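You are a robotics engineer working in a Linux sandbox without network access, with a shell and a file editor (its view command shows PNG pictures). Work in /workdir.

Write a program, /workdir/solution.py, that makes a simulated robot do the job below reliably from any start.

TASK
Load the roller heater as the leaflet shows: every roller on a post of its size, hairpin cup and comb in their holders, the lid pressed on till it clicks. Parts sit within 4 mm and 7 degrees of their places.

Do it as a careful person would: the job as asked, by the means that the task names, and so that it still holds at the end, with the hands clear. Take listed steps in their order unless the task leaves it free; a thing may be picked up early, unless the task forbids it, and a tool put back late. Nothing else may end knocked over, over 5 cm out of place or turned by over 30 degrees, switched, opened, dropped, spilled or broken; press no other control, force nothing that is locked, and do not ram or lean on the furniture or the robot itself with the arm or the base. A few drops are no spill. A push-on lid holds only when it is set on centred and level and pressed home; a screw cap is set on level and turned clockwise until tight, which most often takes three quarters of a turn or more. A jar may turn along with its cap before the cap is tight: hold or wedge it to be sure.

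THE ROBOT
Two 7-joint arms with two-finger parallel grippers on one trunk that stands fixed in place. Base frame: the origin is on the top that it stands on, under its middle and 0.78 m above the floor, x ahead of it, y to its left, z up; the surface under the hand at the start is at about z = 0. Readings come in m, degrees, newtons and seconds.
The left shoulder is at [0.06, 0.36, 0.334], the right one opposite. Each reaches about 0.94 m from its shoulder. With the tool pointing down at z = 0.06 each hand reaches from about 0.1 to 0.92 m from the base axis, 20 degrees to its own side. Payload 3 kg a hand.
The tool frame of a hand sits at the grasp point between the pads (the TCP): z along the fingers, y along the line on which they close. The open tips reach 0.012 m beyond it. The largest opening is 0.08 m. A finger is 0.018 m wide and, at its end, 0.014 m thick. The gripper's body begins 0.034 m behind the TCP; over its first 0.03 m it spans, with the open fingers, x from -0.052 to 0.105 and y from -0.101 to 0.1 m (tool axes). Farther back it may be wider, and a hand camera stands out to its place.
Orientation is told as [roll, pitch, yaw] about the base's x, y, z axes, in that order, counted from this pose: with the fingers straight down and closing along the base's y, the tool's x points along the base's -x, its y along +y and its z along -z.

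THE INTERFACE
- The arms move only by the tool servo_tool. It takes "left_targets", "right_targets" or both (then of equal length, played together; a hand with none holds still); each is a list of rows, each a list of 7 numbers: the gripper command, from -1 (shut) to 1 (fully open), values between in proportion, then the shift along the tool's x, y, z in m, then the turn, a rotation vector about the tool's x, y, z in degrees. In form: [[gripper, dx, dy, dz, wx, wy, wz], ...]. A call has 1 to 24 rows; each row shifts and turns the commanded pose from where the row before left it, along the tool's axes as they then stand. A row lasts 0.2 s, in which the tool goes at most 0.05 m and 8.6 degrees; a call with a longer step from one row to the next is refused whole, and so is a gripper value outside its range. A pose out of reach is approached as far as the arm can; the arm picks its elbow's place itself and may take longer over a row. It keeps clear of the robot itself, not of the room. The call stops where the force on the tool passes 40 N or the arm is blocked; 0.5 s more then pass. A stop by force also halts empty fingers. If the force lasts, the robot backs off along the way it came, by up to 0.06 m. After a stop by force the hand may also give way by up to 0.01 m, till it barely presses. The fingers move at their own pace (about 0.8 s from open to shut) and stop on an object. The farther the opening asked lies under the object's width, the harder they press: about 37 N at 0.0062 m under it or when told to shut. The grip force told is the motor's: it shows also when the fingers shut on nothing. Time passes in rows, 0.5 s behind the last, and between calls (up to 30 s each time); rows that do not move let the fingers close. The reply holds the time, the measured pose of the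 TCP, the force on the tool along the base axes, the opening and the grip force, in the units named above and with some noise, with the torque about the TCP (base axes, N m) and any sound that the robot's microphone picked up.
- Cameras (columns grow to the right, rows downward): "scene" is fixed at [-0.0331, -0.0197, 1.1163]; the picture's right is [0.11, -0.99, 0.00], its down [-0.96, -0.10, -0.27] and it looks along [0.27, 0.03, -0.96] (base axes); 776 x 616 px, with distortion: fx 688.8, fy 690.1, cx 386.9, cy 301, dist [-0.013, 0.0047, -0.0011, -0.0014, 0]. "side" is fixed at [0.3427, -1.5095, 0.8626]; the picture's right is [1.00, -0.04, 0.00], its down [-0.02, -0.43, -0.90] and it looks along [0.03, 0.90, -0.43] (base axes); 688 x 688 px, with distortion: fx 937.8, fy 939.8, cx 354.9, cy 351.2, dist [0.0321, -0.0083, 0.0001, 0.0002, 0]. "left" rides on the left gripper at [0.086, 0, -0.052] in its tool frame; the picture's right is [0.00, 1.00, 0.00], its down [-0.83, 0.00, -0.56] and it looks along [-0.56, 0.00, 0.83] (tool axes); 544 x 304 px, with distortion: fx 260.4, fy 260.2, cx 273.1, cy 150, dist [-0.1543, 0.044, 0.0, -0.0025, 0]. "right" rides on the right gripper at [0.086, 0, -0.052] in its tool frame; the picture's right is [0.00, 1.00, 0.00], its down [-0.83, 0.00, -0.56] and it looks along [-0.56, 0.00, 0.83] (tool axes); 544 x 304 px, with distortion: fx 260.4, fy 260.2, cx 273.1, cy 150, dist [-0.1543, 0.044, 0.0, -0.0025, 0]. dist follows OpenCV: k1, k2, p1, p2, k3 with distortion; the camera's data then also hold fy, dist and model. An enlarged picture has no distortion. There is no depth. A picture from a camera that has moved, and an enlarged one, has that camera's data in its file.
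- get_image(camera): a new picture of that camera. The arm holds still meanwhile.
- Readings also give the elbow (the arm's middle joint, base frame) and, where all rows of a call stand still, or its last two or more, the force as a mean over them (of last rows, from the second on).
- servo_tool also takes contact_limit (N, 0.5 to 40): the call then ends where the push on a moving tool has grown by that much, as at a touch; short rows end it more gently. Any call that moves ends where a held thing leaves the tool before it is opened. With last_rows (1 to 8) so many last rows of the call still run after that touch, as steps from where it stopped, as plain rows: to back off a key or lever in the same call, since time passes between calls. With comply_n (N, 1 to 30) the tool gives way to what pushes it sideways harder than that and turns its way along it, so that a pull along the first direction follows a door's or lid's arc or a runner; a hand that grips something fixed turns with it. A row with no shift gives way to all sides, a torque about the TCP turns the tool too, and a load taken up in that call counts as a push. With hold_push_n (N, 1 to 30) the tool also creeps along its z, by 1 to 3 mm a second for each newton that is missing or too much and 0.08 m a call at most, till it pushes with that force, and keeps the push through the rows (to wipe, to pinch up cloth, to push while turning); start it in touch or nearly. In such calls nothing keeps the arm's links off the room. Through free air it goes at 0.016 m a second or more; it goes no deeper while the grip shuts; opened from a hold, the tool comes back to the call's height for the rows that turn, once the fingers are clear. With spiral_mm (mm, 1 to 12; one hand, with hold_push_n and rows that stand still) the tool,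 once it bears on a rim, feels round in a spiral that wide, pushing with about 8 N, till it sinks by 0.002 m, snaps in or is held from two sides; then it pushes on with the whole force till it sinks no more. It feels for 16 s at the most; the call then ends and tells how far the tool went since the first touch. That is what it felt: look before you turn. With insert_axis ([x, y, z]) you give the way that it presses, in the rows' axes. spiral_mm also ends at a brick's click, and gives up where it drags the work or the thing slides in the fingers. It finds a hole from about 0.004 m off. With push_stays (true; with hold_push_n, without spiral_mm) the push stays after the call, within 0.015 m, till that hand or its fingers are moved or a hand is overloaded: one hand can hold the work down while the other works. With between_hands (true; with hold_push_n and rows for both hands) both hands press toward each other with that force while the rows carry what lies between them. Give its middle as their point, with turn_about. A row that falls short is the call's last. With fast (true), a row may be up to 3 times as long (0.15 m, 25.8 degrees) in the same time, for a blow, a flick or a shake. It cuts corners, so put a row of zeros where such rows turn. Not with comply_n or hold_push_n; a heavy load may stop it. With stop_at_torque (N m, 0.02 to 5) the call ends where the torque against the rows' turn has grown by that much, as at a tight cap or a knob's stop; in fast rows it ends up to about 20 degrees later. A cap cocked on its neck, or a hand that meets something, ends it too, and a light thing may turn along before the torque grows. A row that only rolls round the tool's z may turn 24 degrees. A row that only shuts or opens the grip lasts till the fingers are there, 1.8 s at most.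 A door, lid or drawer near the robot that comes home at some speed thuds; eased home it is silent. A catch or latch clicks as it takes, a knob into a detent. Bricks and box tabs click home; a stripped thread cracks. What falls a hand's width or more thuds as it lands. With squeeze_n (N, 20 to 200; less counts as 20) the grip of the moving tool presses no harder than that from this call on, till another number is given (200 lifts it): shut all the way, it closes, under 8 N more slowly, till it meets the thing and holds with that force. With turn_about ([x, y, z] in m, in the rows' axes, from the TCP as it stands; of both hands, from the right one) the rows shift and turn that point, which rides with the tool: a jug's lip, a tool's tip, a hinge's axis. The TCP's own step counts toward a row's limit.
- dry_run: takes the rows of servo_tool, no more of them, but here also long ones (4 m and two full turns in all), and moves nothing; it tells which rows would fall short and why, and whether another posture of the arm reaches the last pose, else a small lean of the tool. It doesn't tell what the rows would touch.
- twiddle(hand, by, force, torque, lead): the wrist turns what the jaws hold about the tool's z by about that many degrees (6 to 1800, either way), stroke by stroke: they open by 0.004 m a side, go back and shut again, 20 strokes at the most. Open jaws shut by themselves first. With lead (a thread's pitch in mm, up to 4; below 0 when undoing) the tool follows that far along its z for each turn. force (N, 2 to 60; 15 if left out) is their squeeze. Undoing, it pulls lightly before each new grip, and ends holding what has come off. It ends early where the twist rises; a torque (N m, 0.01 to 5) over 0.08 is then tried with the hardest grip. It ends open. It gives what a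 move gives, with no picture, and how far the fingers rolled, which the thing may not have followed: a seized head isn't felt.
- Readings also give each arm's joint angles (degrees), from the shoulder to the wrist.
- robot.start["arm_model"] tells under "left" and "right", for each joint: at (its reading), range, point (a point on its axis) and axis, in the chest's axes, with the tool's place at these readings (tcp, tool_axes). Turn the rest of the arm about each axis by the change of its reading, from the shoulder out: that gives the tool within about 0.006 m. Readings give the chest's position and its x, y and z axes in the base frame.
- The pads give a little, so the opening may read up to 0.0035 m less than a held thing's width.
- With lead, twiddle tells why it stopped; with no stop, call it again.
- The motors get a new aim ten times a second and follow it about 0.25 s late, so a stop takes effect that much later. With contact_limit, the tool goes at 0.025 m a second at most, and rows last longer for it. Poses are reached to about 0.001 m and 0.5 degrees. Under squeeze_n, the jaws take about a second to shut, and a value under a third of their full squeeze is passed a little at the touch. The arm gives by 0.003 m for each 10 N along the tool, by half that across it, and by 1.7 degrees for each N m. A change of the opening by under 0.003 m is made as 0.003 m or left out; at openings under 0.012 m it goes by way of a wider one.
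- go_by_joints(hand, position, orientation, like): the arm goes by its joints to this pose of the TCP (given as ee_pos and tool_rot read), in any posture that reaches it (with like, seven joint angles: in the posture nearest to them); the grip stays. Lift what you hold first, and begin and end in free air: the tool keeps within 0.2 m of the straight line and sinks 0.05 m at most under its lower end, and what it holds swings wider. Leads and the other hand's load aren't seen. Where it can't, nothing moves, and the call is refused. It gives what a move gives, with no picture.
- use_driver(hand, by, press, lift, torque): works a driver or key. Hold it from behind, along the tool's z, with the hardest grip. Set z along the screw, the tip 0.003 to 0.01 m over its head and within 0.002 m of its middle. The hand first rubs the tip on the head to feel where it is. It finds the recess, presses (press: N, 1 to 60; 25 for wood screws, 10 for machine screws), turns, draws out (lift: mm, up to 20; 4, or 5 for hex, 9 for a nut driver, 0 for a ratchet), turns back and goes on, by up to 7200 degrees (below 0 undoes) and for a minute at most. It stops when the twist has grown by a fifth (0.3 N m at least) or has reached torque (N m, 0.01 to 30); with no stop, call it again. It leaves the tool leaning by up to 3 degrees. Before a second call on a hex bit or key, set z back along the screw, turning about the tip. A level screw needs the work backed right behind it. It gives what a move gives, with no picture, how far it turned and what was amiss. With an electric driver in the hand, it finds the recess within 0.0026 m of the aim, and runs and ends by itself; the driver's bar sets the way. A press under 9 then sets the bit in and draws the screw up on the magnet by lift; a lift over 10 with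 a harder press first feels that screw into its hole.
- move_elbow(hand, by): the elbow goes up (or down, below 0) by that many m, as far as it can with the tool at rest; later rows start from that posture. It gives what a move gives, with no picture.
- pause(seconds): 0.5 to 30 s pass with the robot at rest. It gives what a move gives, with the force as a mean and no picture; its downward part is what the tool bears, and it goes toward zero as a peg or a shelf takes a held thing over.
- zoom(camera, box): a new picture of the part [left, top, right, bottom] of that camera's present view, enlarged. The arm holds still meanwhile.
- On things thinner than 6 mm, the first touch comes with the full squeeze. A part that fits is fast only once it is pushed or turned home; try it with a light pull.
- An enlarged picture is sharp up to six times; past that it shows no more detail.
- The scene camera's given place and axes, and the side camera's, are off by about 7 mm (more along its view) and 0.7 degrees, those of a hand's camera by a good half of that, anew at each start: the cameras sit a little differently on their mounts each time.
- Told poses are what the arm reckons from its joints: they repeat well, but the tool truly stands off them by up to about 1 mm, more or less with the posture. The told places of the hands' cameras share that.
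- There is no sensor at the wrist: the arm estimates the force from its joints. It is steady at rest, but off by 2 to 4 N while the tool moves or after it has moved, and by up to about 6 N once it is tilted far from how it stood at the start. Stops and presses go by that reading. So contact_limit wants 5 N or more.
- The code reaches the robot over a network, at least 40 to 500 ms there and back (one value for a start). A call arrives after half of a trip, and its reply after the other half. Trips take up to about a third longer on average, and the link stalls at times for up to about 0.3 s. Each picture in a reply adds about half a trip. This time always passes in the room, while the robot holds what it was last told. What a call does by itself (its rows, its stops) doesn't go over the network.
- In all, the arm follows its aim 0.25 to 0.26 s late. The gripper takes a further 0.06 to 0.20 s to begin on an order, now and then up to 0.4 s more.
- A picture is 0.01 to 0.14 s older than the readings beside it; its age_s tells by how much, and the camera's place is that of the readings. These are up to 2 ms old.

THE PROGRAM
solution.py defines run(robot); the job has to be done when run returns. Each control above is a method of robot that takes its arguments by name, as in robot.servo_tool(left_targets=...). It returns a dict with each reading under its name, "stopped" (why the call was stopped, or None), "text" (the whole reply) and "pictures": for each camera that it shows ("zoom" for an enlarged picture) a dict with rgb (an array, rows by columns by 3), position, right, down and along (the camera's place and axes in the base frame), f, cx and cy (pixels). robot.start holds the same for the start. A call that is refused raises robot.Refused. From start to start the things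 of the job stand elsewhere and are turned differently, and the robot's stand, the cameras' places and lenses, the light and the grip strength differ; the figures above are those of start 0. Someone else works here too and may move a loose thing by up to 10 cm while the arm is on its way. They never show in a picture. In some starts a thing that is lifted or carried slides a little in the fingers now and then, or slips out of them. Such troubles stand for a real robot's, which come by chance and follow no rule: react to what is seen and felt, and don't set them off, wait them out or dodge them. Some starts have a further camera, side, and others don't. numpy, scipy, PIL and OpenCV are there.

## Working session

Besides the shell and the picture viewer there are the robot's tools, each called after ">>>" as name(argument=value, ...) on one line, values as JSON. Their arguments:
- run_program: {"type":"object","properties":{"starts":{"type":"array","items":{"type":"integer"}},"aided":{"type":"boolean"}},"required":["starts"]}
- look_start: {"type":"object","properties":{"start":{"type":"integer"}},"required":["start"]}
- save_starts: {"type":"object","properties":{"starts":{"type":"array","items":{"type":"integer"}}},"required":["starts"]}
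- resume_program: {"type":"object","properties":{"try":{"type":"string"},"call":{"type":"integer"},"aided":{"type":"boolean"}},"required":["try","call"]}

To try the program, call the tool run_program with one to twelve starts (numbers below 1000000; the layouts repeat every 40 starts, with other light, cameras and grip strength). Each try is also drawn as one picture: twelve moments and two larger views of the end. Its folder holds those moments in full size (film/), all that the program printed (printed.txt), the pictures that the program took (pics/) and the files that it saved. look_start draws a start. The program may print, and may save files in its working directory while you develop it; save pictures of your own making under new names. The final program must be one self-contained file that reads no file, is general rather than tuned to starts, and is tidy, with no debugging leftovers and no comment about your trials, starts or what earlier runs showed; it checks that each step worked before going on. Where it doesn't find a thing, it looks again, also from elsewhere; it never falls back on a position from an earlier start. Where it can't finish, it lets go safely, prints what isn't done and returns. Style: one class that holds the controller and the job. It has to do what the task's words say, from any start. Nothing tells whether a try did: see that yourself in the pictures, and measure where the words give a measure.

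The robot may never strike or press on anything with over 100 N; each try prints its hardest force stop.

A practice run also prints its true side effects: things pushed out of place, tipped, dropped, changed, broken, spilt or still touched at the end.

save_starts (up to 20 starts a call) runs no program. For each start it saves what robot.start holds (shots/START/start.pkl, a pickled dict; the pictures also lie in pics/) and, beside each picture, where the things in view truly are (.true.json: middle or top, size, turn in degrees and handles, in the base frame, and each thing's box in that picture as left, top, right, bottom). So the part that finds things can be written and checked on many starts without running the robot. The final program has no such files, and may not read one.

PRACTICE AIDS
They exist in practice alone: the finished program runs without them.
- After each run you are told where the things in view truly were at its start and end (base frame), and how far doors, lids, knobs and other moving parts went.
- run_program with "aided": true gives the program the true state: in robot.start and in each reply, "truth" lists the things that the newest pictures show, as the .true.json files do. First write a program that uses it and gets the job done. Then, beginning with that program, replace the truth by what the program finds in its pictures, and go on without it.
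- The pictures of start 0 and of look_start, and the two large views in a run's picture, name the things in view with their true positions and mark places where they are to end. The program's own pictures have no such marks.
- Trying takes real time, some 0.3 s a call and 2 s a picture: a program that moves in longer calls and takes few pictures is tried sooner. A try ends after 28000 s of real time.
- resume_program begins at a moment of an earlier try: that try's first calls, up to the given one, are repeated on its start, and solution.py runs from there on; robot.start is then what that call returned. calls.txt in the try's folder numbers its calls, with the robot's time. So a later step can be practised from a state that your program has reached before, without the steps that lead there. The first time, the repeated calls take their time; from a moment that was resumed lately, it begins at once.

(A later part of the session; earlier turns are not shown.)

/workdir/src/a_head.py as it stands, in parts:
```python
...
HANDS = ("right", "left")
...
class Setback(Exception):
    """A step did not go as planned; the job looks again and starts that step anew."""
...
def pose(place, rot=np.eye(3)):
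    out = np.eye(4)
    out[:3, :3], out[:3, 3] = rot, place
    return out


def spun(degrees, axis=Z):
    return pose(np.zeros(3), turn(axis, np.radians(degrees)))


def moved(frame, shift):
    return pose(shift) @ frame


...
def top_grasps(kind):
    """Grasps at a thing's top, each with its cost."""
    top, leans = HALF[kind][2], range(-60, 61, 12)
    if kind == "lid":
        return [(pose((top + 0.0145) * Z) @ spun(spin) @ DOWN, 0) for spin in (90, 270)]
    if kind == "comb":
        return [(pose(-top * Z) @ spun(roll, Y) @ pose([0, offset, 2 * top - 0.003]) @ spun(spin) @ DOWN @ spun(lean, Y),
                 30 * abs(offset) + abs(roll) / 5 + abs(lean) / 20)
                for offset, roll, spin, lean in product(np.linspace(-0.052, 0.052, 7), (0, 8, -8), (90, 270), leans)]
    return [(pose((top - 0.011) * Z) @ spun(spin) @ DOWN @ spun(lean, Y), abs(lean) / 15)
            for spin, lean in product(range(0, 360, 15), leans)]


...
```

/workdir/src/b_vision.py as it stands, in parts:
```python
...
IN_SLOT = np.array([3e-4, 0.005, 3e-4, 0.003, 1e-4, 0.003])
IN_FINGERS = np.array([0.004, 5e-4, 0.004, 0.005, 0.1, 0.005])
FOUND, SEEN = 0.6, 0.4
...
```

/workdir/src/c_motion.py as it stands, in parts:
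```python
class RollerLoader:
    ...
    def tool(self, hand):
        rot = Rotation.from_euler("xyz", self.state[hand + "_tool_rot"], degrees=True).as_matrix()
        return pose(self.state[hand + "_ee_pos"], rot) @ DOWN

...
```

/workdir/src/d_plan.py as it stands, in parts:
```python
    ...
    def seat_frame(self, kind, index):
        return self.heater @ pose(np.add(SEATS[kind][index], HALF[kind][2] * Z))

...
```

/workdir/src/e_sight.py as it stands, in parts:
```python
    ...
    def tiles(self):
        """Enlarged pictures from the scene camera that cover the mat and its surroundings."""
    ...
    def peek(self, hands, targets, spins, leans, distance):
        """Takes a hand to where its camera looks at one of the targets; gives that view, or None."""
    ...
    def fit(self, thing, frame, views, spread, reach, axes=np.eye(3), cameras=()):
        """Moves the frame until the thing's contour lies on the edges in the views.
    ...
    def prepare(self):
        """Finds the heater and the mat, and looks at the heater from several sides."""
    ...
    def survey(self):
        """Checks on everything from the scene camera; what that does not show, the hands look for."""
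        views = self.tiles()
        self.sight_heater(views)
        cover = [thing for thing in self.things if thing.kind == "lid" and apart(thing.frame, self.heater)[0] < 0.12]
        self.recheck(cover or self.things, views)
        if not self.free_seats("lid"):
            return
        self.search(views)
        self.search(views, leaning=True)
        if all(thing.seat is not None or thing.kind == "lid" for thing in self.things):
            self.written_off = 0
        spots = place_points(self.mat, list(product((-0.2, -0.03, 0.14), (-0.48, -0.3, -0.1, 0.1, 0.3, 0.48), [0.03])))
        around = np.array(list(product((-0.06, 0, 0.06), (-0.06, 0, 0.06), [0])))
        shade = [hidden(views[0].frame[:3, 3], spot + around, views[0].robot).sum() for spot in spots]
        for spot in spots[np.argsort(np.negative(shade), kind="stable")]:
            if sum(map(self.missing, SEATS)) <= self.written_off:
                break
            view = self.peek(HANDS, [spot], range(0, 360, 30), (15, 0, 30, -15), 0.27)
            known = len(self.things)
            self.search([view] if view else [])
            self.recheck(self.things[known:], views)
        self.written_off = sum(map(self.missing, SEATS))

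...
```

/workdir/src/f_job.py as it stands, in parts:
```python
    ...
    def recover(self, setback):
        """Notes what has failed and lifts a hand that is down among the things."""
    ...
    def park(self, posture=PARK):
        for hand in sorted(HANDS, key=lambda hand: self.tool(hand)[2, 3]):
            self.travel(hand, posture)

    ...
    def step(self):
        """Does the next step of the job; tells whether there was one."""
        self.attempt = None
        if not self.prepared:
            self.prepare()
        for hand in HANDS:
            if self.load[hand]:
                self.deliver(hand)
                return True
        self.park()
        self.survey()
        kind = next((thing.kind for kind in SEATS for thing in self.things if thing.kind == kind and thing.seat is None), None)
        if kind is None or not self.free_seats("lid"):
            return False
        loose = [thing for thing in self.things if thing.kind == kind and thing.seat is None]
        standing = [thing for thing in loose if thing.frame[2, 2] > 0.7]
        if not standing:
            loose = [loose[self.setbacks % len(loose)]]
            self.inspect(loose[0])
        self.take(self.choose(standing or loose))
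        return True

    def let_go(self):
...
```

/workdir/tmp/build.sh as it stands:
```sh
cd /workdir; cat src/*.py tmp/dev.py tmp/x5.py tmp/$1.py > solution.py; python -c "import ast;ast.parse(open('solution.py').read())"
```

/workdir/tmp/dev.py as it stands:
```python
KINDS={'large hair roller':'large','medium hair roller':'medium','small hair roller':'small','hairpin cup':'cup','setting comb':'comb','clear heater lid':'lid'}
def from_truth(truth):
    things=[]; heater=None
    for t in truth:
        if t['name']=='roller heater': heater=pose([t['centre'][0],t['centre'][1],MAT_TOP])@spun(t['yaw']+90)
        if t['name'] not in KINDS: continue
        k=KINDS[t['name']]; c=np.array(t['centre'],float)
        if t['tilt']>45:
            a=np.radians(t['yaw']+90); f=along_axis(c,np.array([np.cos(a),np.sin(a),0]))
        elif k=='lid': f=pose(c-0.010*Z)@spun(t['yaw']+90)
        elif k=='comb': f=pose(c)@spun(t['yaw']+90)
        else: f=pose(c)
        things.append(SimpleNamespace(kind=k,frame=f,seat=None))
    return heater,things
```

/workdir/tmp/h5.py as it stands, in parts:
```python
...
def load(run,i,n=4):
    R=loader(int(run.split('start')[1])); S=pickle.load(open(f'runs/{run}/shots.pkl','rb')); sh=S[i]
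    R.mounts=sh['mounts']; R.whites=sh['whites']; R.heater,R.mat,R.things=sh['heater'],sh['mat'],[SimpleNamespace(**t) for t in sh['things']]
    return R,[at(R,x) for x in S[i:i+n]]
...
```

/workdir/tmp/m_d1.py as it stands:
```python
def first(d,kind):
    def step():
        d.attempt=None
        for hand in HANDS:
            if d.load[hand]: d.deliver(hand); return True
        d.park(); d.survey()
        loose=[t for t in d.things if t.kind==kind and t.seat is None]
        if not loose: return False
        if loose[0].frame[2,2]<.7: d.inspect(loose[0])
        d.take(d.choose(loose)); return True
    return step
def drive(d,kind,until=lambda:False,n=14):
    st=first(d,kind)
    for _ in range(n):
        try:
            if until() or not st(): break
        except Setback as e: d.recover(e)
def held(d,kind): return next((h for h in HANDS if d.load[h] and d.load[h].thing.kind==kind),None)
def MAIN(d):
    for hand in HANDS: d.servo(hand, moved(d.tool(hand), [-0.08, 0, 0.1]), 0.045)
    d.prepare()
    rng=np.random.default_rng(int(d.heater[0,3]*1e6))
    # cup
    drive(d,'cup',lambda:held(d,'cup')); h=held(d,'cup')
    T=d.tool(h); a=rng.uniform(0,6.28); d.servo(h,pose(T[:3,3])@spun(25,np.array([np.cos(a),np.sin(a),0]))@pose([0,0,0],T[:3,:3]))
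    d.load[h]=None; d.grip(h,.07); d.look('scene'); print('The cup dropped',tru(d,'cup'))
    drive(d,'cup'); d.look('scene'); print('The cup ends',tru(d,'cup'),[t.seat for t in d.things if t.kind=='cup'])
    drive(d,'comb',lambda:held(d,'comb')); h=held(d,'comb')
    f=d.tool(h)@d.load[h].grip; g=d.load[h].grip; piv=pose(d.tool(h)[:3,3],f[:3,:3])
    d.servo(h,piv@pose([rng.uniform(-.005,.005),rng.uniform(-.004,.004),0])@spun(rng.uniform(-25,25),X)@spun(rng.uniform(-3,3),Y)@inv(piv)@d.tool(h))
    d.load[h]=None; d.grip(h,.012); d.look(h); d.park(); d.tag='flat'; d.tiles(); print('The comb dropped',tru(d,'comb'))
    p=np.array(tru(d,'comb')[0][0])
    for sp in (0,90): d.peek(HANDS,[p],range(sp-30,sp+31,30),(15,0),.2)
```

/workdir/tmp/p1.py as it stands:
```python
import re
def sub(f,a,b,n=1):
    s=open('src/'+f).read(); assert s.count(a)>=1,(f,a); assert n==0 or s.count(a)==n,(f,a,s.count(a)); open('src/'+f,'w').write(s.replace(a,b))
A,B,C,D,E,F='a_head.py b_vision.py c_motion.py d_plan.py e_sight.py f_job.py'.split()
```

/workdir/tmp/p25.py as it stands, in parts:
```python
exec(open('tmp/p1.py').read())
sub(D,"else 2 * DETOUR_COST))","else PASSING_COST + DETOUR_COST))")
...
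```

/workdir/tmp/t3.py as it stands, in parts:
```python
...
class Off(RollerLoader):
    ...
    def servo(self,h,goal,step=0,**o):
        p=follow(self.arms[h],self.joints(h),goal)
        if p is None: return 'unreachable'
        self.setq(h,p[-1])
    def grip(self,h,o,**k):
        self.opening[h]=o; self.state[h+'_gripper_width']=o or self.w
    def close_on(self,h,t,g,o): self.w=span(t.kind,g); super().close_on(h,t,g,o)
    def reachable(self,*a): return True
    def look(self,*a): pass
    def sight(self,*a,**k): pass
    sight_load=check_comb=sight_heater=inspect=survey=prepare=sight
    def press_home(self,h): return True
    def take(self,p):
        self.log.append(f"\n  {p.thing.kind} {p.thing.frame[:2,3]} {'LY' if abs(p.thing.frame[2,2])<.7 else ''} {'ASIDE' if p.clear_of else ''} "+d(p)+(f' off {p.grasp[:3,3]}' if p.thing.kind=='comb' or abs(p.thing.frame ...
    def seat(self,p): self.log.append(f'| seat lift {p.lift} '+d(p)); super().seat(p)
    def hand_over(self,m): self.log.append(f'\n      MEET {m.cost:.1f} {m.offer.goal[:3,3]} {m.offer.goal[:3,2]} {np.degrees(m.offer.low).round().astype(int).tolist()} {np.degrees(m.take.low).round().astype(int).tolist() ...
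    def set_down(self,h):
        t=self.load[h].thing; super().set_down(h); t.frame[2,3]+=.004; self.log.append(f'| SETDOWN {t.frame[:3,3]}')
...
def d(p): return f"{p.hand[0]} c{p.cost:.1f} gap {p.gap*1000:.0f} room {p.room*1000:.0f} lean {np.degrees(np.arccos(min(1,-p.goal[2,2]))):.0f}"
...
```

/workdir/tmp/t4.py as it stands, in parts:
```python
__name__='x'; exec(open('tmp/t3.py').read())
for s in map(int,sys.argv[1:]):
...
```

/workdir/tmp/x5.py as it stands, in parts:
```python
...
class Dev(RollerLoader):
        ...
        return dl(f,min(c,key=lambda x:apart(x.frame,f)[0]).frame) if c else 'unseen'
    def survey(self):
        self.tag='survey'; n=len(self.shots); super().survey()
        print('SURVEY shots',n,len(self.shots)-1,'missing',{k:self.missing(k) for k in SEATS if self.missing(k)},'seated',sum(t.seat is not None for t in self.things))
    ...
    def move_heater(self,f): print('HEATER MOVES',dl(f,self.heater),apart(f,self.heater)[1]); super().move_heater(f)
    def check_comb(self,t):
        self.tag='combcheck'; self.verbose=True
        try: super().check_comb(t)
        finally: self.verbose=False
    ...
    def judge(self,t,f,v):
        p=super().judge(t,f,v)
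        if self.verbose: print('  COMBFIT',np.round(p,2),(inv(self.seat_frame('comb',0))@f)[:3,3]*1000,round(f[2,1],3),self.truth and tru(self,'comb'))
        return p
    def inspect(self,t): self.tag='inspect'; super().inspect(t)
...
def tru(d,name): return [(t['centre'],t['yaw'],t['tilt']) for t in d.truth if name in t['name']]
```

View /workdir/tmp/m0.png

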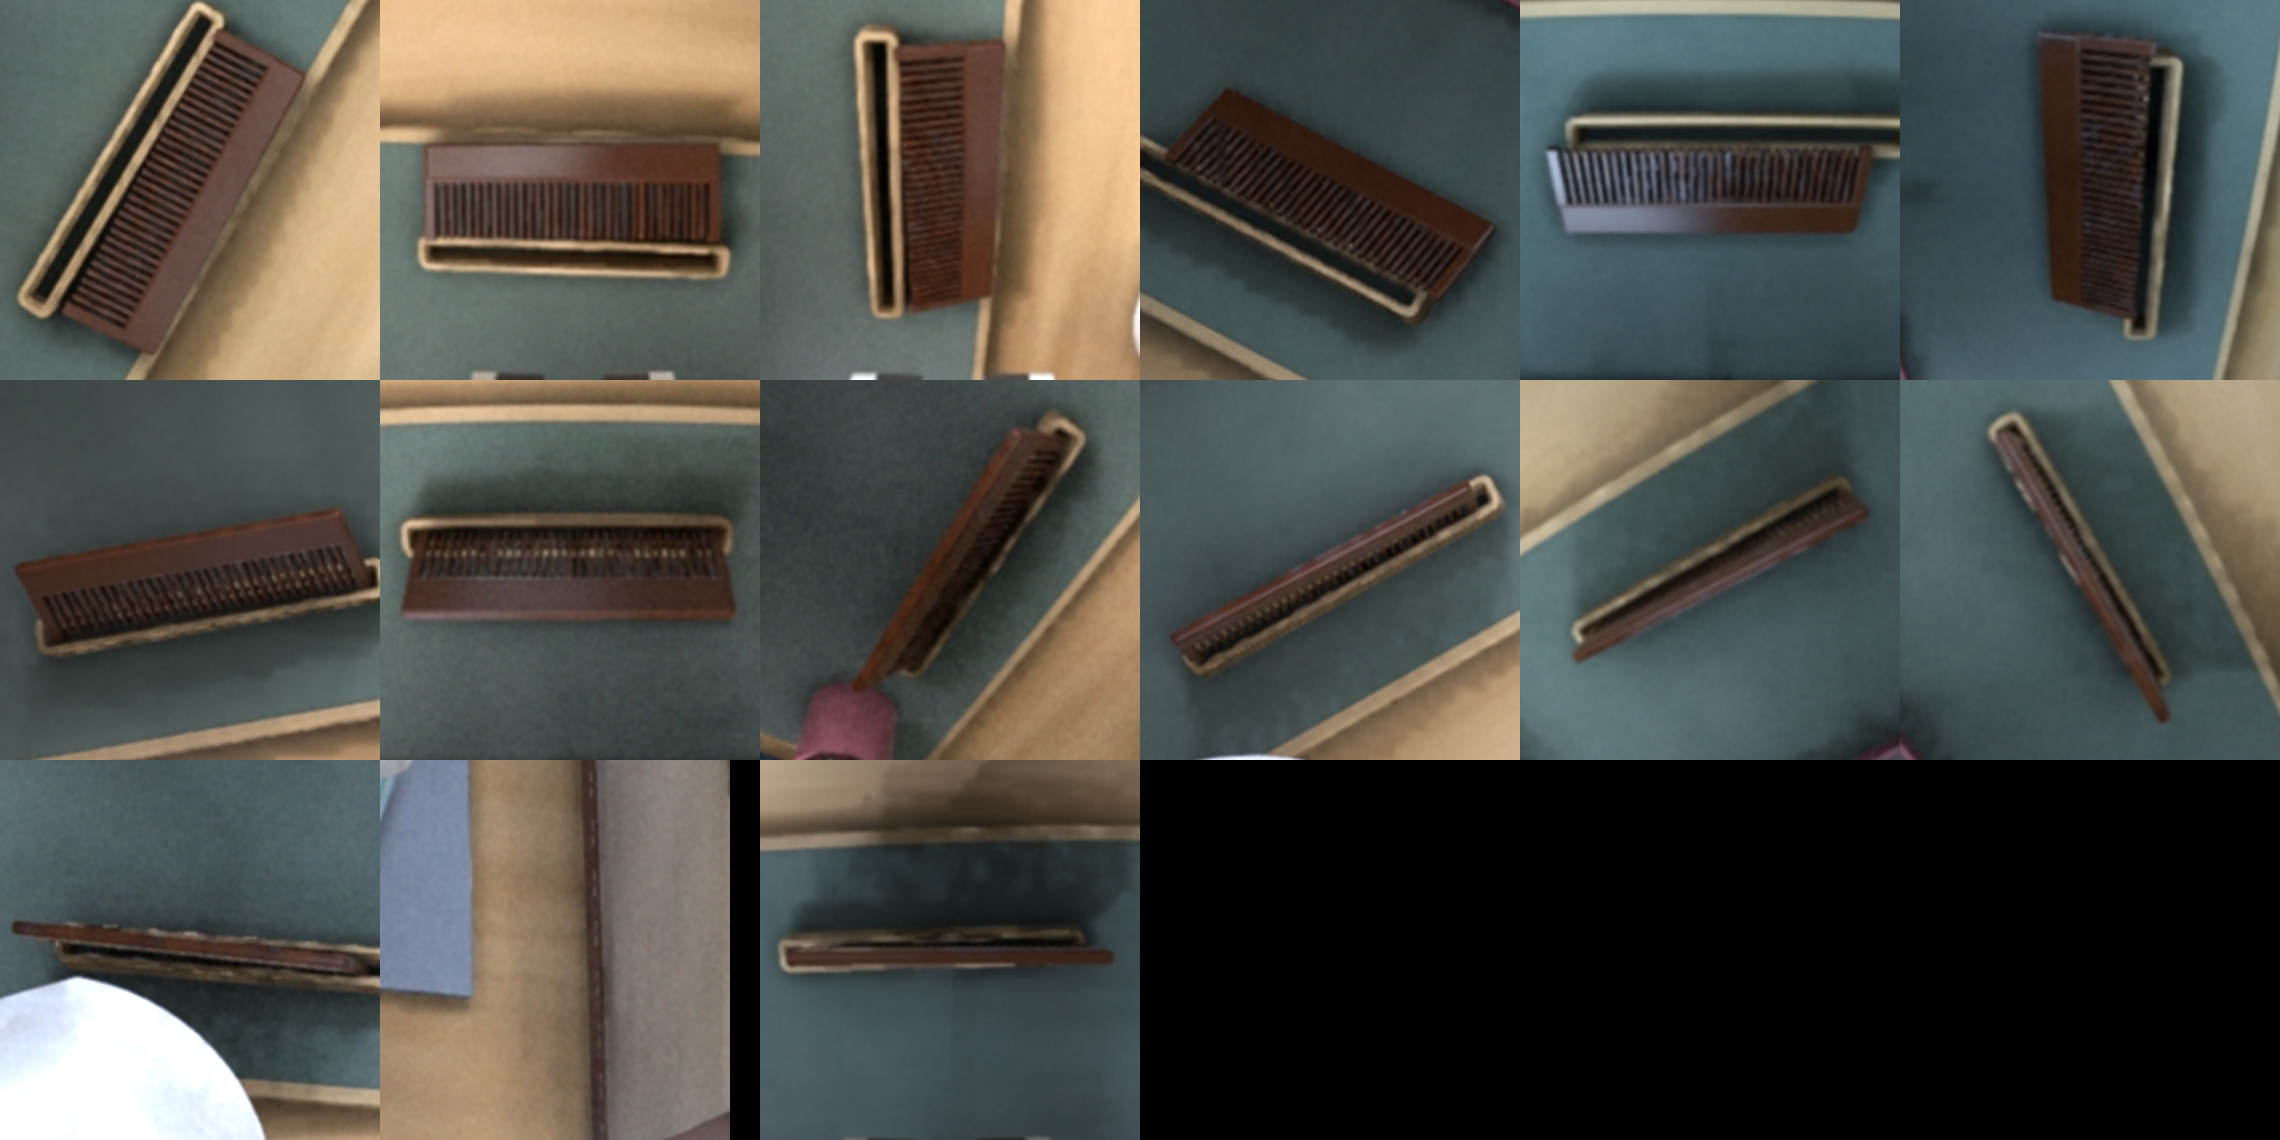

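```bash
cd /workdir; for f in $(grep -l -E "slipped|held thing left" runs/0{19,22,25,27}*/log.txt); do echo == $f; grep -vE "SNAP|SURVEY|SIGHT" $f | grep -E "^TAKE|slipped|held thing left" | grep -B1 -A2 "  #.*held thing left" | sed -E 's/ F=.*stop=stopped//; s/the commanded.*one//; s/ \{\} t=[0-9.]+//' | grep -v "^Setback" | cut -c1-150; done
```

```text
== runs/019_start124/log.txt
TAKE large [ 0.3428 -0.2183  0.0404]  left 1.8 0.0149 
  #97 servo l p=[0.3425, -0.2187, 0.1719] rot=[0.0, 0.1, -60.2] in row 5 (left hand): the held thing left the tool;  []
TAKE large [ 0.3423 -0.2175  0.0411]  right 2.1 0.0137 
== runs/019_start40/log.txt
TAKE large [ 0.3342 -0.0932  0.0402]  right 0.7 0.0175 
  #47 servo r p=[0.3333, -0.0943, 0.1702] rot=[0.1, -0.2, 30.0] in row 5 (right hand): the held thing left the tool;  []
TAKE large [ 0.2651 -0.2386  0.0406]  left 1.2 0.036 
--
TAKE small [ 0.3352 -0.1649  0.0415]  left 1.2 0.048 
  #279 servo l p=[0.3342, -0.1672, 0.1406] rot=[-0.1, -0.1, -90.1] in row 4 (left hand): the held thing left the tool;  []
TAKE small [ 0.3347 -0.1661  0.04  ]  right 1.4 0.0398 
== runs/019_start43/log.txt
TAKE medium [ 0.4729 -0.1708  0.0409]  right 1.4 0.0474 
  #185 servo r p=[0.473, -0.1719, 0.1525] rot=[-0.2, -0.1, -0.2] in row 5 (right hand): the held thing left the tool;  []
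TAKE medium [ 0.4592 -0.1302  0.025 ] lying right 4.5 0.0119 
== runs/019_start50/log.txt
TAKE medium [ 0.26   -0.1044  0.0404]  left 0.9 0.036 
  #165 servo l p=[0.2604, -0.1045, 0.1691] rot=[0.1, -0.2, -75.1] in row 5 (left hand): the held thing left the tool;  []
TAKE medium [ 0.2605 -0.1052  0.0407]  right 1.5 0.0265 
== runs/019_start51/log.txt
TAKE small [ 0.3413 -0.2856  0.0395]  left 1.6 0.0155 
  #247 servo l p=[0.3403, -0.2866, 0.1703] rot=[0.0, 0.1, -89.8] in row 5 (left hand): the held thing left the tool;  ['heard: thud']
TAKE small [ 0.3324 -0.1266  0.0406]  right 1.2 0.0307 
== runs/019_start74/log.txt
TAKE large [ 0.4073 -0.1721  0.0403]  right 0.5 0.0132 
  #47 servo r p=[0.4066, -0.1724, 0.1639] rot=[0.1, -0.2, 30.1] in row 5 (right hand): the held thing left the tool;  []
TAKE large [ 0.4787 -0.1003  0.0408]  left 0.6 0.0139 
--
TAKE medium [ 0.4113 -0.3348  0.0409]  left 1.8 0.0169 
  #247 servo l p=[0.4109, -0.3363, 0.1713] rot=[0.0, 0.0, -89.7] in row 5 (left hand): the held thing left the tool;  ['heard: thud']
TAKE medium [ 0.4554 -0.3038  0.025 ] lying right 10.3 0.0069 
--
TAKE small [ 0.4072 -0.1001  0.04  ]  right 1.0 0.0209 
  #423 servo r p=[0.407, -0.1009, 0.141] rot=[0.1, -0.1, 30.1] in row 4 (right hand): the held thing left the tool;  []
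TAKE small [ 0.4078 -0.0999  0.0407]  left 1.0 0.0242 
== runs/022_start208/log.txt
TAKE large [ 0.3393 -0.0956  0.0401]  right 0.6 0.0229 
  #48 servo r p=[0.3394, -0.0967, 0.1353] rot=[0.0, 0.1, 45.2] in row 4 (right hand): the held thing left the tool;  []
TAKE large [ 0.3396 -0.0957  0.0411]  left 0.7 0.0185 
--
TAKE large [ 0.4109 -0.1675  0.0406]  right 1.5 0.0131 
  #112 servo r p=[0.412, -0.1686, 0.1522] rot=[0.0, -0.3, 30.0] in row 5 (right hand): the held thing left the tool;  []
TAKE large [ 0.4827 -0.0954  0.0411]  right 1.5 0.0162 
--
TAKE small [ 0.4106 -0.0954  0.041 ]  right 1.0 0.0246 
  #434 servo r p=[0.4122, -0.095, 0.1567] rot=[-0.1, 0.0, 30.1] in row 5 (right hand): the held thing left the tool;  []
TAKE small [ 0.4103 -0.0967  0.0399]  left 1.1 0.0215 
--
TAKE small [ 0.1857 -0.2421  0.0125] lying right 7.4 0.008 
  #558 servo r p=[0.1985, -0.2438, 0.1285] rot=[0.3, 43.4, 0.8] in row 5 (right hand): the held thing left the tool;  []
TAKE small [ 0.1943 -0.287   0.0125] lying left 7.1 0.0111 
== runs/022_start214/log.txt
TAKE small [ 0.3698 -0.148   0.0402]  right 1.0 0.0249 
  #221 servo r p=[0.3702, -0.1487, 0.1395] rot=[0.2, -0.1, 29.9] in row 4 (right hand): the held thing left the tool;  []
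TAKE small [ 0.3732 -0.1543  0.0395]  left 1.1 0.0244 
--
TAKE lid [0.4415 0.3523 0.0519]  left 1.0 0.0483 
  #546 servo l p=[0.4424, 0.3506, 0.1843] rot=[-0.1, 0.0, -93.3] in row 4 (left hand): the held thing left the tool;  []
TAKE lid [0.4423 0.3524 0.0524]  left 1.1 0.0477 
--
TAKE lid [0.4416 0.3499 0.0519]  left 0.9 0.048 
  #801 servo l p=[0.4424, 0.3513, 0.1783] rot=[0.0, -0.1, 86.0] in row 4 (left hand): the held thing left the tool;  []
TAKE lid [0.4421 0.3506 0.0521]  left 0.8 0.0477 
== runs/022_start215/log.txt
TAKE large [ 0.3352 -0.1955  0.0404]  left 1.0 0.0153 
  #46 servo l p=[0.3362, -0.1958, 0.1703] rot=[0.1, -0.2, -119.9] in row 5 (left hand): the held thing left the tool;  []
TAKE large [ 0.2634 -0.3398  0.0406]  left 3.0 0.036 
TAKE large [ 0.4073 -0.2673  0.0408]  right 1.2 0.0131 
  #89 go_by r p=[0.4354, -0.1999, 0.179] rot=[-0.7, 0.5, 33.7] (right hand): the held thing left the tool;  ['heard: thud']
TAKE large [ 0.4791 -0.1951  0.0408]  left 1.2 0.014 
--
TAKE large [ 0.3751 -0.2755  0.029 ] lying left 4.6 0.0145 
  #180 servo l p=[0.3878, -0.2626, 0.139] rot=[0.0, -10.6, -135.8] in row 5 (left hand): the held thing left the tool;  []
TAKE large [ 0.4227 -0.2916  0.029 ] lying right 8.1 0.0096 
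== runs/022_start216/log.txt
TAKE large [ 0.4759 -0.1049  0.0408]  right 1.4 0.0121 
  #97 servo r p=[0.4749, -0.105, 0.1407] rot=[-0.2, -0.2, 44.9] in row 4 (right hand): the held thing left the tool;  []
TAKE large [ 0.4734 -0.1105  0.0403]  left 1.7 0.0152 
--
TAKE small [ 0.2594 -0.1761  0.0415]  left 1.9 0.048 
  #302 servo l p=[0.2602, -0.1758, 0.1405] rot=[-0.1, -0.1, -120.1] in row 4 (left hand): the held thing left the tool;  []
TAKE small [ 0.258  -0.1764  0.0409]  left 2.0 0.0474 
== runs/025_start227/log.txt
TAKE medium [ 0.3711 -0.4417  0.0402]  right 2.9 0.0162 
  #187 servo r p=[0.3719, -0.4414, 0.1703] rot=[0.0, -0.3, -90.0] in row 5 (right hand): the held thing left the tool;  []
TAKE cup [ 0.4038 -0.3491  0.0321]  right 17.4 0.0306 aside
TAKE medium [ 0.4181 -0.4352  0.025 ] lying right 11.5 0.0165 
  #226 servo r p=[0.4187, -0.4347, 0.1236] rot=[-2.0, 35.9, 92.4] in row 5 (right hand): the held thing left the tool;  []
TAKE medium [ 0.4129 -0.4357  0.025 ] lying right 11.3 0.0167 
  #247 servo r p=[0.4113, -0.436, 0.1293] rot=[1.6, -26.9, -86.4] in row 5 (right hand): the held thing left the tool;  []
TAKE medium [ 0.4067 -0.4387  0.025 ] lying right 11.8 0.0165 
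== runs/025_start233/log.txt
TAKE medium [ 0.1657 -0.2615  0.016 ] lying left 5.7 0.013 
  #204 go_by l p=[0.3511, -0.1485, 0.1759] rot=[0.1, -14.3, -137.7] (left hand): the held thing left the tool;  ['heard: thud']
TAKE medium [ 0.2698 -0.2372  0.025 ] lying left 6.1 0.0116 
--
TAKE cup [ 0.4033 -0.2492  0.0323]  right 1.4 0.0231 
  #354 servo r p=[0.4032, -0.2486, 0.1539] rot=[0.0, -0.1, -0.9] in row 5 (right hand): the held thing left the tool;  []
TAKE lid [0.4071 0.3926 0.0496]  left 5.1 0.0905 aside
== runs/027_start0/log.txt
TAKE cup [ 0.4227 -0.2532  0.032 ]  right 0.7 0.0179 
  #67 servo r p=[0.4223, -0.2528, 0.1549] rot=[0.0, 0.0, 45.1] in row 5 (right hand): the held thing left the tool;  []
TAKE cup [ 0.4711 -0.3069  0.0315] lying left 13.5 0.0078 
--
TAKE cup [ 0.2726 -0.0878  0.0321]  left 1.1 0.0115 
  #133 servo l p=[0.2723, -0.0874, 0.1515] rot=[0.1, -0.1, -45.0] in row 5 (left hand): the held thing left the tool;  []
TAKE cup [ 0.2711 -0.0869  0.0324]  right 1.9 0.0107 
```

```bash
cd /workdir; cat > tmp/p26.py <<'E'
exec(open('tmp/p1.py').read())
sub(B,'''IN_FINGERS =''','''ASKEW = np.array([0.004, 0.005, 0.003, 0.04, 0.01, 0.04])
IN_FINGERS =''')
s=open('src/'+E).read()
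a=s.index('    def check_comb'); b=s.index('    def sight(self')
s=s[:a]+'''    def check_comb(self, comb, views=()):
        """Looks at the comb from the side, as one of its ends may rest on its holder's rim; tells whether it does."""
        heading = np.degrees(np.arctan2(comb.frame[1, 0], comb.frame[0, 0]))
        view = self.peek(HANDS, [comb.frame[:3, 3]], heading + np.array([0, 180, 25, -25, 155, 205]), (-12, 0), 0.22)
        if not view:
            return False
        views, spread = [*views, view], ASKEW if comb.seat is None else IN_SLOT
        guesses = [comb.frame @ pose([0, shift * end, 0.007 * abs(end)]) @ spun(6.7 * end, X)
                   for end, shift in ((0, 0), *product((1, -1), (0.002, 0.008)))]
        frames = [self.fit(comb, frame, views, spread, 0.005, comb.frame[:3, :3]) for frame in guesses]
        scores = [self.judge(comb, frame, views)[0] for frame in frames]
        tipped = max(scores) > max(FOUND, scores[0] + 0.1)
        if tipped or comb.seat is None and scores[0] > FOUND:
            comb.frame, comb.seat = frames[np.argmax(scores)], None
        return tipped

'''+s[b:]
open('src/'+E,'w').write(s)
sub(E,'''        """Checks on everything from the scene camera; what that does not show, the hands look for."""
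        views = self.tiles()
''','''        """Checks on everything in the scene camera's views; what these do not show, the hands look for."""
''')
sub(E,"def survey(self):","def survey(self, views):")
sub(F,'''        self.survey()
''','''        views = self.tiles()
        self.survey(views)
''')
sub(F,'''            self.inspect(loose[0])
''','''            self.inspect(loose[0])
        if kind == "comb" and self.setbacks:
            self.check_comb(loose[0], views)
''')
sub(F,'''        if kind == "comb":
            self.check_comb(load.thing)
''','''        if kind == "comb" and self.check_comb(load.thing):
            raise Setback("one end of the comb has stayed up")
''')
E
python tmp/p26.py; python - <<'E'
s=open('tmp/x5.py').read()
s=s.replace("""    def survey(self):
        self.tag='survey'; n=len(self.shots); super().survey()""","""    def tiles(self): self.tag='survey'; return super().tiles()
    def survey(self,v):
        n=len(self.shots)-4; super().survey(v)""")
s=s.replace("""def check_comb(self,t):""","def check_comb(self,t,v=()):").replace("try: super().check_comb(t)","try: return super().check_comb(t,v)")
s=s.replace("(inv(self.seat_frame('comb',0))@f)[:3,3]*1000,round(f[2,1],3)","f[:3,3]*1000,np.degrees(f[2,:2]).round(1)")
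open('tmp/x5.py','w').write(s)
s=open('tmp/t3.py').read()
s=s.replace("sight_load=check_comb","tiles=sight_load=check_comb"); open('tmp/t3.py','w').write(s)
s=open('tmp/m_d1.py').read()
s=s[:s.index('def MAIN')].replace("d.park(); d.survey()","d.park(); views=d.tiles(); d.survey(views)").replace("        d.take(d.choose","        if kind=='comb' and d.setbacks: d.check_comb(loose[0],views)\n        d.take(d.choose")
open('tmp/m_d2.py','w').write(s+'''
def MAIN(d):
    for hand in HANDS: d.servo(hand, moved(d.tool(hand), [-0.08, 0, 0.1]), 0.045)
    d.prepare()
    rng=np.random.default_rng(int(d.heater[0,3]*1e6))
    for k in range(2):
        drive(d,'comb',lambda:held(d,'comb'),6); h=held(d,'comb')
        if not h: break
        f=d.tool(h)@d.load[h].grip; piv=pose(d.tool(h)[:3,3],f[:3,:3])
        d.servo(h,moved(piv@pose([0,rng.choice([-1,1])*rng.uniform(.002,.006)*k,0])@spun(rng.uniform(-3,3)*k,X)@inv(piv)@d.tool(h),min(0,.11-f[2,3])*Z))
        d.load[h]=None; d.grip(h,.012); d.look(h); print('The comb dropped',tru(d,'comb')); d.recover('dropped')
    drive(d,'comb',n=8); d.look('scene'); print('The comb ends',tru(d,'comb'),[t.seat for t in d.things if t.kind=='comb'])
''')
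E
sh tmp/build.sh m_d2
```

```text
(no output)
```

>>> run_program(starts=[1,7,14,23], aided=true)

```text
start 1: the program ran to its end; ended at 301 s after 142 calls; force stops 0; side effects: none; picture: runs/028_start1/film.png
truly, at the start (base frame, m): roller heater middle [0.345, -0.01, 0.052], turned -90.0 degrees; large hair roller middle [0.191, -0.385, 0.031], turned 163.0 degrees; large hair roller middle [0.167, -0.256, 0.02], turned -86.0 degrees; large hair roller middle [0.404, -0.277, 0.04], turned -90.0 degrees; large hair roller middle [0.476, -0.205, 0.04], turned -90.0 degrees; medium hair roller middle [0.26, -0.205, 0.04], turned -90.0 degrees; medium hair roller middle [0.332, -0.349, 0.04], turned -90.0 degrees; medium hair roller middle [0.476, -0.277, 0.04], turned -90.0 degrees; small hair roller middle [0.26, -0.277, 0.04], turned -90.0 degrees; small hair roller middle [0.332, -0.277, 0.04], turned -90.0 degrees; small hair roller middle [0.404, -0.205, 0.04], turned -90.0 degrees; hairpin cup middle [0.404, -0.349, 0.032], turned -90.0 degrees; setting comb middle [0.26, 0.27, 0.029], turned -90.0 degrees; clear heater lid middle [0.405, 0.292, 0.062], turned -90.0 degrees; iron heat dial middle [0.495, -0.535, 0.085], turned to 0.0 degrees (shut 0.0, open 270.0); leaflet middle [0.66, -0.01, 0.133], turned -90.0 degrees
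truly, at the end (base frame, m): roller heater middle [0.345, -0.01, 0.052], turned -90.0 degrees; large hair roller middle [0.191, -0.385, 0.031], turned 163.0 degrees; large hair roller middle [0.167, -0.256, 0.02], turned -86.0 degrees; large hair roller middle [0.404, -0.277, 0.04], turned -90.0 degrees; large hair roller middle [0.476, -0.205, 0.04], turned -90.0 degrees; medium hair roller middle [0.26, -0.205, 0.04], turned -90.0 degrees; medium hair roller middle [0.332, -0.349, 0.04], turned -90.0 degrees; medium hair roller middle [0.476, -0.277, 0.04], turned -90.0 degrees; small hair roller middle [0.26, -0.277, 0.04], turned -90.0 degrees; small hair roller middle [0.332, -0.277, 0.04], turned -90.0 degrees; small hair roller middle [0.404, -0.205, 0.04], turned -90.0 degrees; hairpin cup middle [0.404, -0.349, 0.032], turned -90.0 degrees; setting comb middle [0.26, 0.034, 0.063], turned -90.0 degrees; clear heater lid middle [0.466, 0.304, 0.061], turned -90.0 degrees
truly, parts that move: iron heat dial turns from 0 (shut) to 270 (open) degrees: 0 at the start, 0 to 0 on the way, 0 at the end
The comb dropped [([0.26, 0.27, 0.029], -89.0, 0)]
Setback: dropped
The comb dropped [([0.26, 0.269, 0.035], -90.0, 6)]
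Setback: dropped
The comb ends [([0.26, 0.034, 0.063], -90.0, 0)] [0]

start 7: the program ran to its end; ended at 314 s after 147 calls; force stops 0; side effects: none; picture: runs/028_start7/film.png
truly, at the start (base frame, m): roller heater middle [0.345, 0.09, 0.052], turned -90.0 degrees; large hair roller middle [0.26, -0.249, 0.04], turned -90.0 degrees; large hair roller middle [0.332, -0.105, 0.04], turned -90.0 degrees; large hair roller middle [0.404, -0.177, 0.04], turned -90.0 degrees; large hair roller middle [0.476, -0.105, 0.04], turned -90.0 degrees; medium hair roller middle [0.26, -0.105, 0.04], turned -90.0 degrees; medium hair roller middle [0.172, -0.159, 0.016], turned 80.0 degrees; medium hair roller middle [0.476, -0.177, 0.04], turned -90.0 degrees; small hair roller middle [0.26, -0.177, 0.04], turned -90.0 degrees; small hair roller middle [0.195, -0.298, 0.031], turned 8.0 degrees; small hair roller middle [0.404, -0.105, 0.04], turned -90.0 degrees; hairpin cup middle [0.404, -0.249, 0.032], turned -90.0 degrees; setting comb middle [0.26, 0.37, 0.029], turned -90.0 degrees; clear heater lid middle [0.405, 0.392, 0.062], turned -90.0 degrees; leaflet middle [0.66, 0.09, 0.133], turned -90.0 degrees; iron heat dial middle [0.495, -0.435, 0.085], turned to 0.0 degrees (shut 0.0, open 270.0)
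truly, at the end (base frame, m): roller heater middle [0.345, 0.09, 0.052], turned -90.0 degrees; large hair roller middle [0.26, -0.249, 0.04], turned -90.0 degrees; large hair roller middle [0.332, -0.105, 0.04], turned -90.0 degrees; large hair roller middle [0.404, -0.177, 0.04], turned -90.0 degrees; large hair roller middle [0.476, -0.105, 0.04], turned -90.0 degrees; medium hair roller middle [0.26, -0.105, 0.04], turned -90.0 degrees; medium hair roller middle [0.172, -0.159, 0.016], turned 80.0 degrees; medium hair roller middle [0.476, -0.177, 0.04], turned -90.0 degrees; small hair roller middle [0.26, -0.177, 0.04], turned -90.0 degrees; small hair roller middle [0.195, -0.298, 0.031], turned 8.0 degrees; small hair roller middle [0.404, -0.105, 0.04], turned -90.0 degrees; hairpin cup middle [0.404, -0.249, 0.032], turned -90.0 degrees; setting comb middle [0.259, 0.134, 0.063], turned -90.0 degrees; clear heater lid middle [0.464, 0.404, 0.061], turned -90.0 degrees; case lid middle [0.639, -0.8, 0.282], turned to 102.0 degrees (shut 0.0, open 102.0)
truly, parts that move: iron heat dial turns from 0 (shut) to 270 (open) degrees: 0 at the start, 0 to 0 on the way, 0 at the end; case lid turns from 0 (shut) to 102 (open) degrees: 102 at the start, 102 to 102 on the way, 102 at the end
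The comb dropped [([0.26, 0.37, 0.029], -90.0, 0)]
Setback: dropped
The comb dropped [([0.26, 0.37, 0.029], -90.0, 1)]
Setback: dropped
The comb ends [([0.259, 0.134, 0.063], -90.0, 0)] [0]

start 14: the program ran to its end; ended at 396 s after 170 calls; force stops 0; side effects: none; picture: runs/028_start14/film.png
truly, at the start (base frame, m): roller heater middle [0.322, 0.05, 0.052], turned -93.0 degrees; large hair roller middle [0.219, -0.284, 0.04], turned -93.0 degrees; large hair roller middle [0.298, -0.144, 0.04], turned -93.0 degrees; large hair roller middle [0.366, -0.22, 0.04], turned -93.0 degrees; large hair roller middle [0.442, -0.152, 0.04], turned -93.0 degrees; medium hair roller middle [0.203, -0.377, 0.04], turned 151.0 degrees; medium hair roller middle [0.28, -0.375, 0.04], turned 91.0 degrees; medium hair roller middle [0.438, -0.224, 0.04], turned -93.0 degrees; small hair roller middle [0.223, -0.212, 0.04], turned -93.0 degrees; small hair roller middle [0.294, -0.216, 0.04], turned -93.0 degrees; small hair roller middle [0.37, -0.148, 0.04], turned -93.0 degrees; hairpin cup middle [0.362, -0.292, 0.032], turned -93.0 degrees; setting comb middle [0.252, 0.334, 0.029], turned -93.0 degrees; clear heater lid middle [0.398, 0.348, 0.062], turned -93.0 degrees; leaflet middle [0.66, 0.04, 0.133], turned -90.0 degrees; iron heat dial middle [0.495, -0.485, 0.085], turned to 0.0 degrees (shut 0.0, open 270.0)
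truly, at the end (base frame, m): roller heater middle [0.322, 0.05, 0.052], turned -93.0 degrees; large hair roller middle [0.219, -0.284, 0.04], turned -93.0 degrees; large hair roller middle [0.298, -0.144, 0.04], turned -93.0 degrees; large hair roller middle [0.366, -0.22, 0.04], turned -93.0 degrees; large hair roller middle [0.442, -0.152, 0.04], turned -93.0 degrees; medium hair roller middle [0.203, -0.377, 0.04], turned 151.0 degrees; medium hair roller middle [0.28, -0.375, 0.04], turned 91.0 degrees; medium hair roller middle [0.438, -0.224, 0.04], turned -93.0 degrees; small hair roller middle [0.223, -0.212, 0.04], turned -93.0 degrees; small hair roller middle [0.294, -0.216, 0.04], turned -93.0 degrees; small hair roller middle [0.37, -0.148, 0.04], turned -93.0 degrees; hairpin cup middle [0.362, -0.292, 0.032], turned -93.0 degrees; setting comb middle [0.239, 0.099, 0.063], turned -93.0 degrees; clear heater lid middle [0.458, 0.33, 0.062], turned -93.0 degrees; case lid middle [0.639, -0.85, 0.282], turned to 102.0 degrees (shut 0.0, open 102.0)
truly, parts that move: iron heat dial turns from 0 (shut) to 270 (open) degrees: 0 at the start, 0 to 0 on the way, 0 at the end; case lid turns from 0 (shut) to 102 (open) degrees: 102 at the start, 102 to 102 on the way, 102 at the end; left hasp turns from 0 (shut) to 100 (open) degrees: 100 at the start, 100 to 100 on the way, 100 at the end
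Setback: no clear way for the left arm
Setback: no clear way for the left arm
The comb dropped [([0.252, 0.334, 0.029], -93.0, 1)]
Setback: dropped
The comb dropped [([0.251, 0.334, 0.029], -93.0, 3)]
Setback: dropped
The comb ends [([0.239, 0.099, 0.063], -93.0, 0)] [0]

start 23: the program ran to its end; ended at 340 s after 146 calls; force stops 0; side effects: none; picture: runs/028_start23/film.png
truly, at the start (base frame, m): roller heater middle [0.291, 0.0, 0.052], turned -89.0 degrees; large hair roller middle [0.211, -0.34, 0.04], turned -89.0 degrees; large hair roller middle [0.281, -0.195, 0.04], turned -89.0 degrees; large hair roller middle [0.354, -0.266, 0.04], turned -89.0 degrees; large hair roller middle [0.425, -0.193, 0.04], turned -89.0 degrees; medium hair roller middle [0.209, -0.196, 0.04], turned -89.0 degrees; medium hair roller middle [0.283, -0.339, 0.04], turned -89.0 degrees; medium hair roller middle [0.426, -0.265, 0.04], turned -89.0 degrees; small hair roller middle [0.21, -0.268, 0.04], turned -89.0 degrees; small hair roller middle [0.282, -0.267, 0.04], turned -89.0 degrees; small hair roller middle [0.353, -0.194, 0.04], turned -89.0 degrees; hairpin cup middle [0.355, -0.338, 0.032], turned -89.0 degrees; setting comb middle [0.202, 0.279, 0.029], turned -89.0 degrees; clear heater lid middle [0.346, 0.303, 0.062], turned -89.0 degrees; iron heat dial middle [0.495, -0.535, 0.085], turned to 0.0 degrees (shut 0.0, open 270.0); leaflet middle [0.66, -0.01, 0.133], turned -90.0 degrees
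truly, at the end (base frame, m): roller heater middle [0.291, 0.0, 0.052], turned -89.0 degrees; large hair roller middle [0.211, -0.34, 0.04], turned -89.0 degrees; large hair roller middle [0.281, -0.195, 0.04], turned -89.0 degrees; large hair roller middle [0.354, -0.266, 0.04], turned -89.0 degrees; large hair roller middle [0.425, -0.193, 0.04], turned -89.0 degrees; medium hair roller middle [0.209, -0.196, 0.04], turned -89.0 degrees; medium hair roller middle [0.283, -0.339, 0.04], turned -89.0 degrees; medium hair roller middle [0.426, -0.265, 0.04], turned -89.0 degrees; small hair roller middle [0.21, -0.268, 0.04], turned -89.0 degrees; small hair roller middle [0.282, -0.267, 0.04], turned -89.0 degrees; small hair roller middle [0.353, -0.194, 0.04], turned -89.0 degrees; hairpin cup middle [0.355, -0.338, 0.032], turned -89.0 degrees; setting comb middle [0.204, 0.042, 0.063], turned -89.0 degrees; clear heater lid middle [0.404, 0.313, 0.062], turned -89.0 degrees
truly, parts that move: iron heat dial turns from 0 (shut) to 270 (open) degrees: 0 at the start, 0 to 0 on the way, 0 at the end
The comb dropped [([0.201, 0.278, 0.029], -89.0, 0)]
Setback: dropped
The comb dropped [([0.201, 0.278, 0.029], -89.0, 0)]
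Setback: dropped
The comb ends [([0.204, 0.042, 0.063], -89.0, 0)] [0]
```

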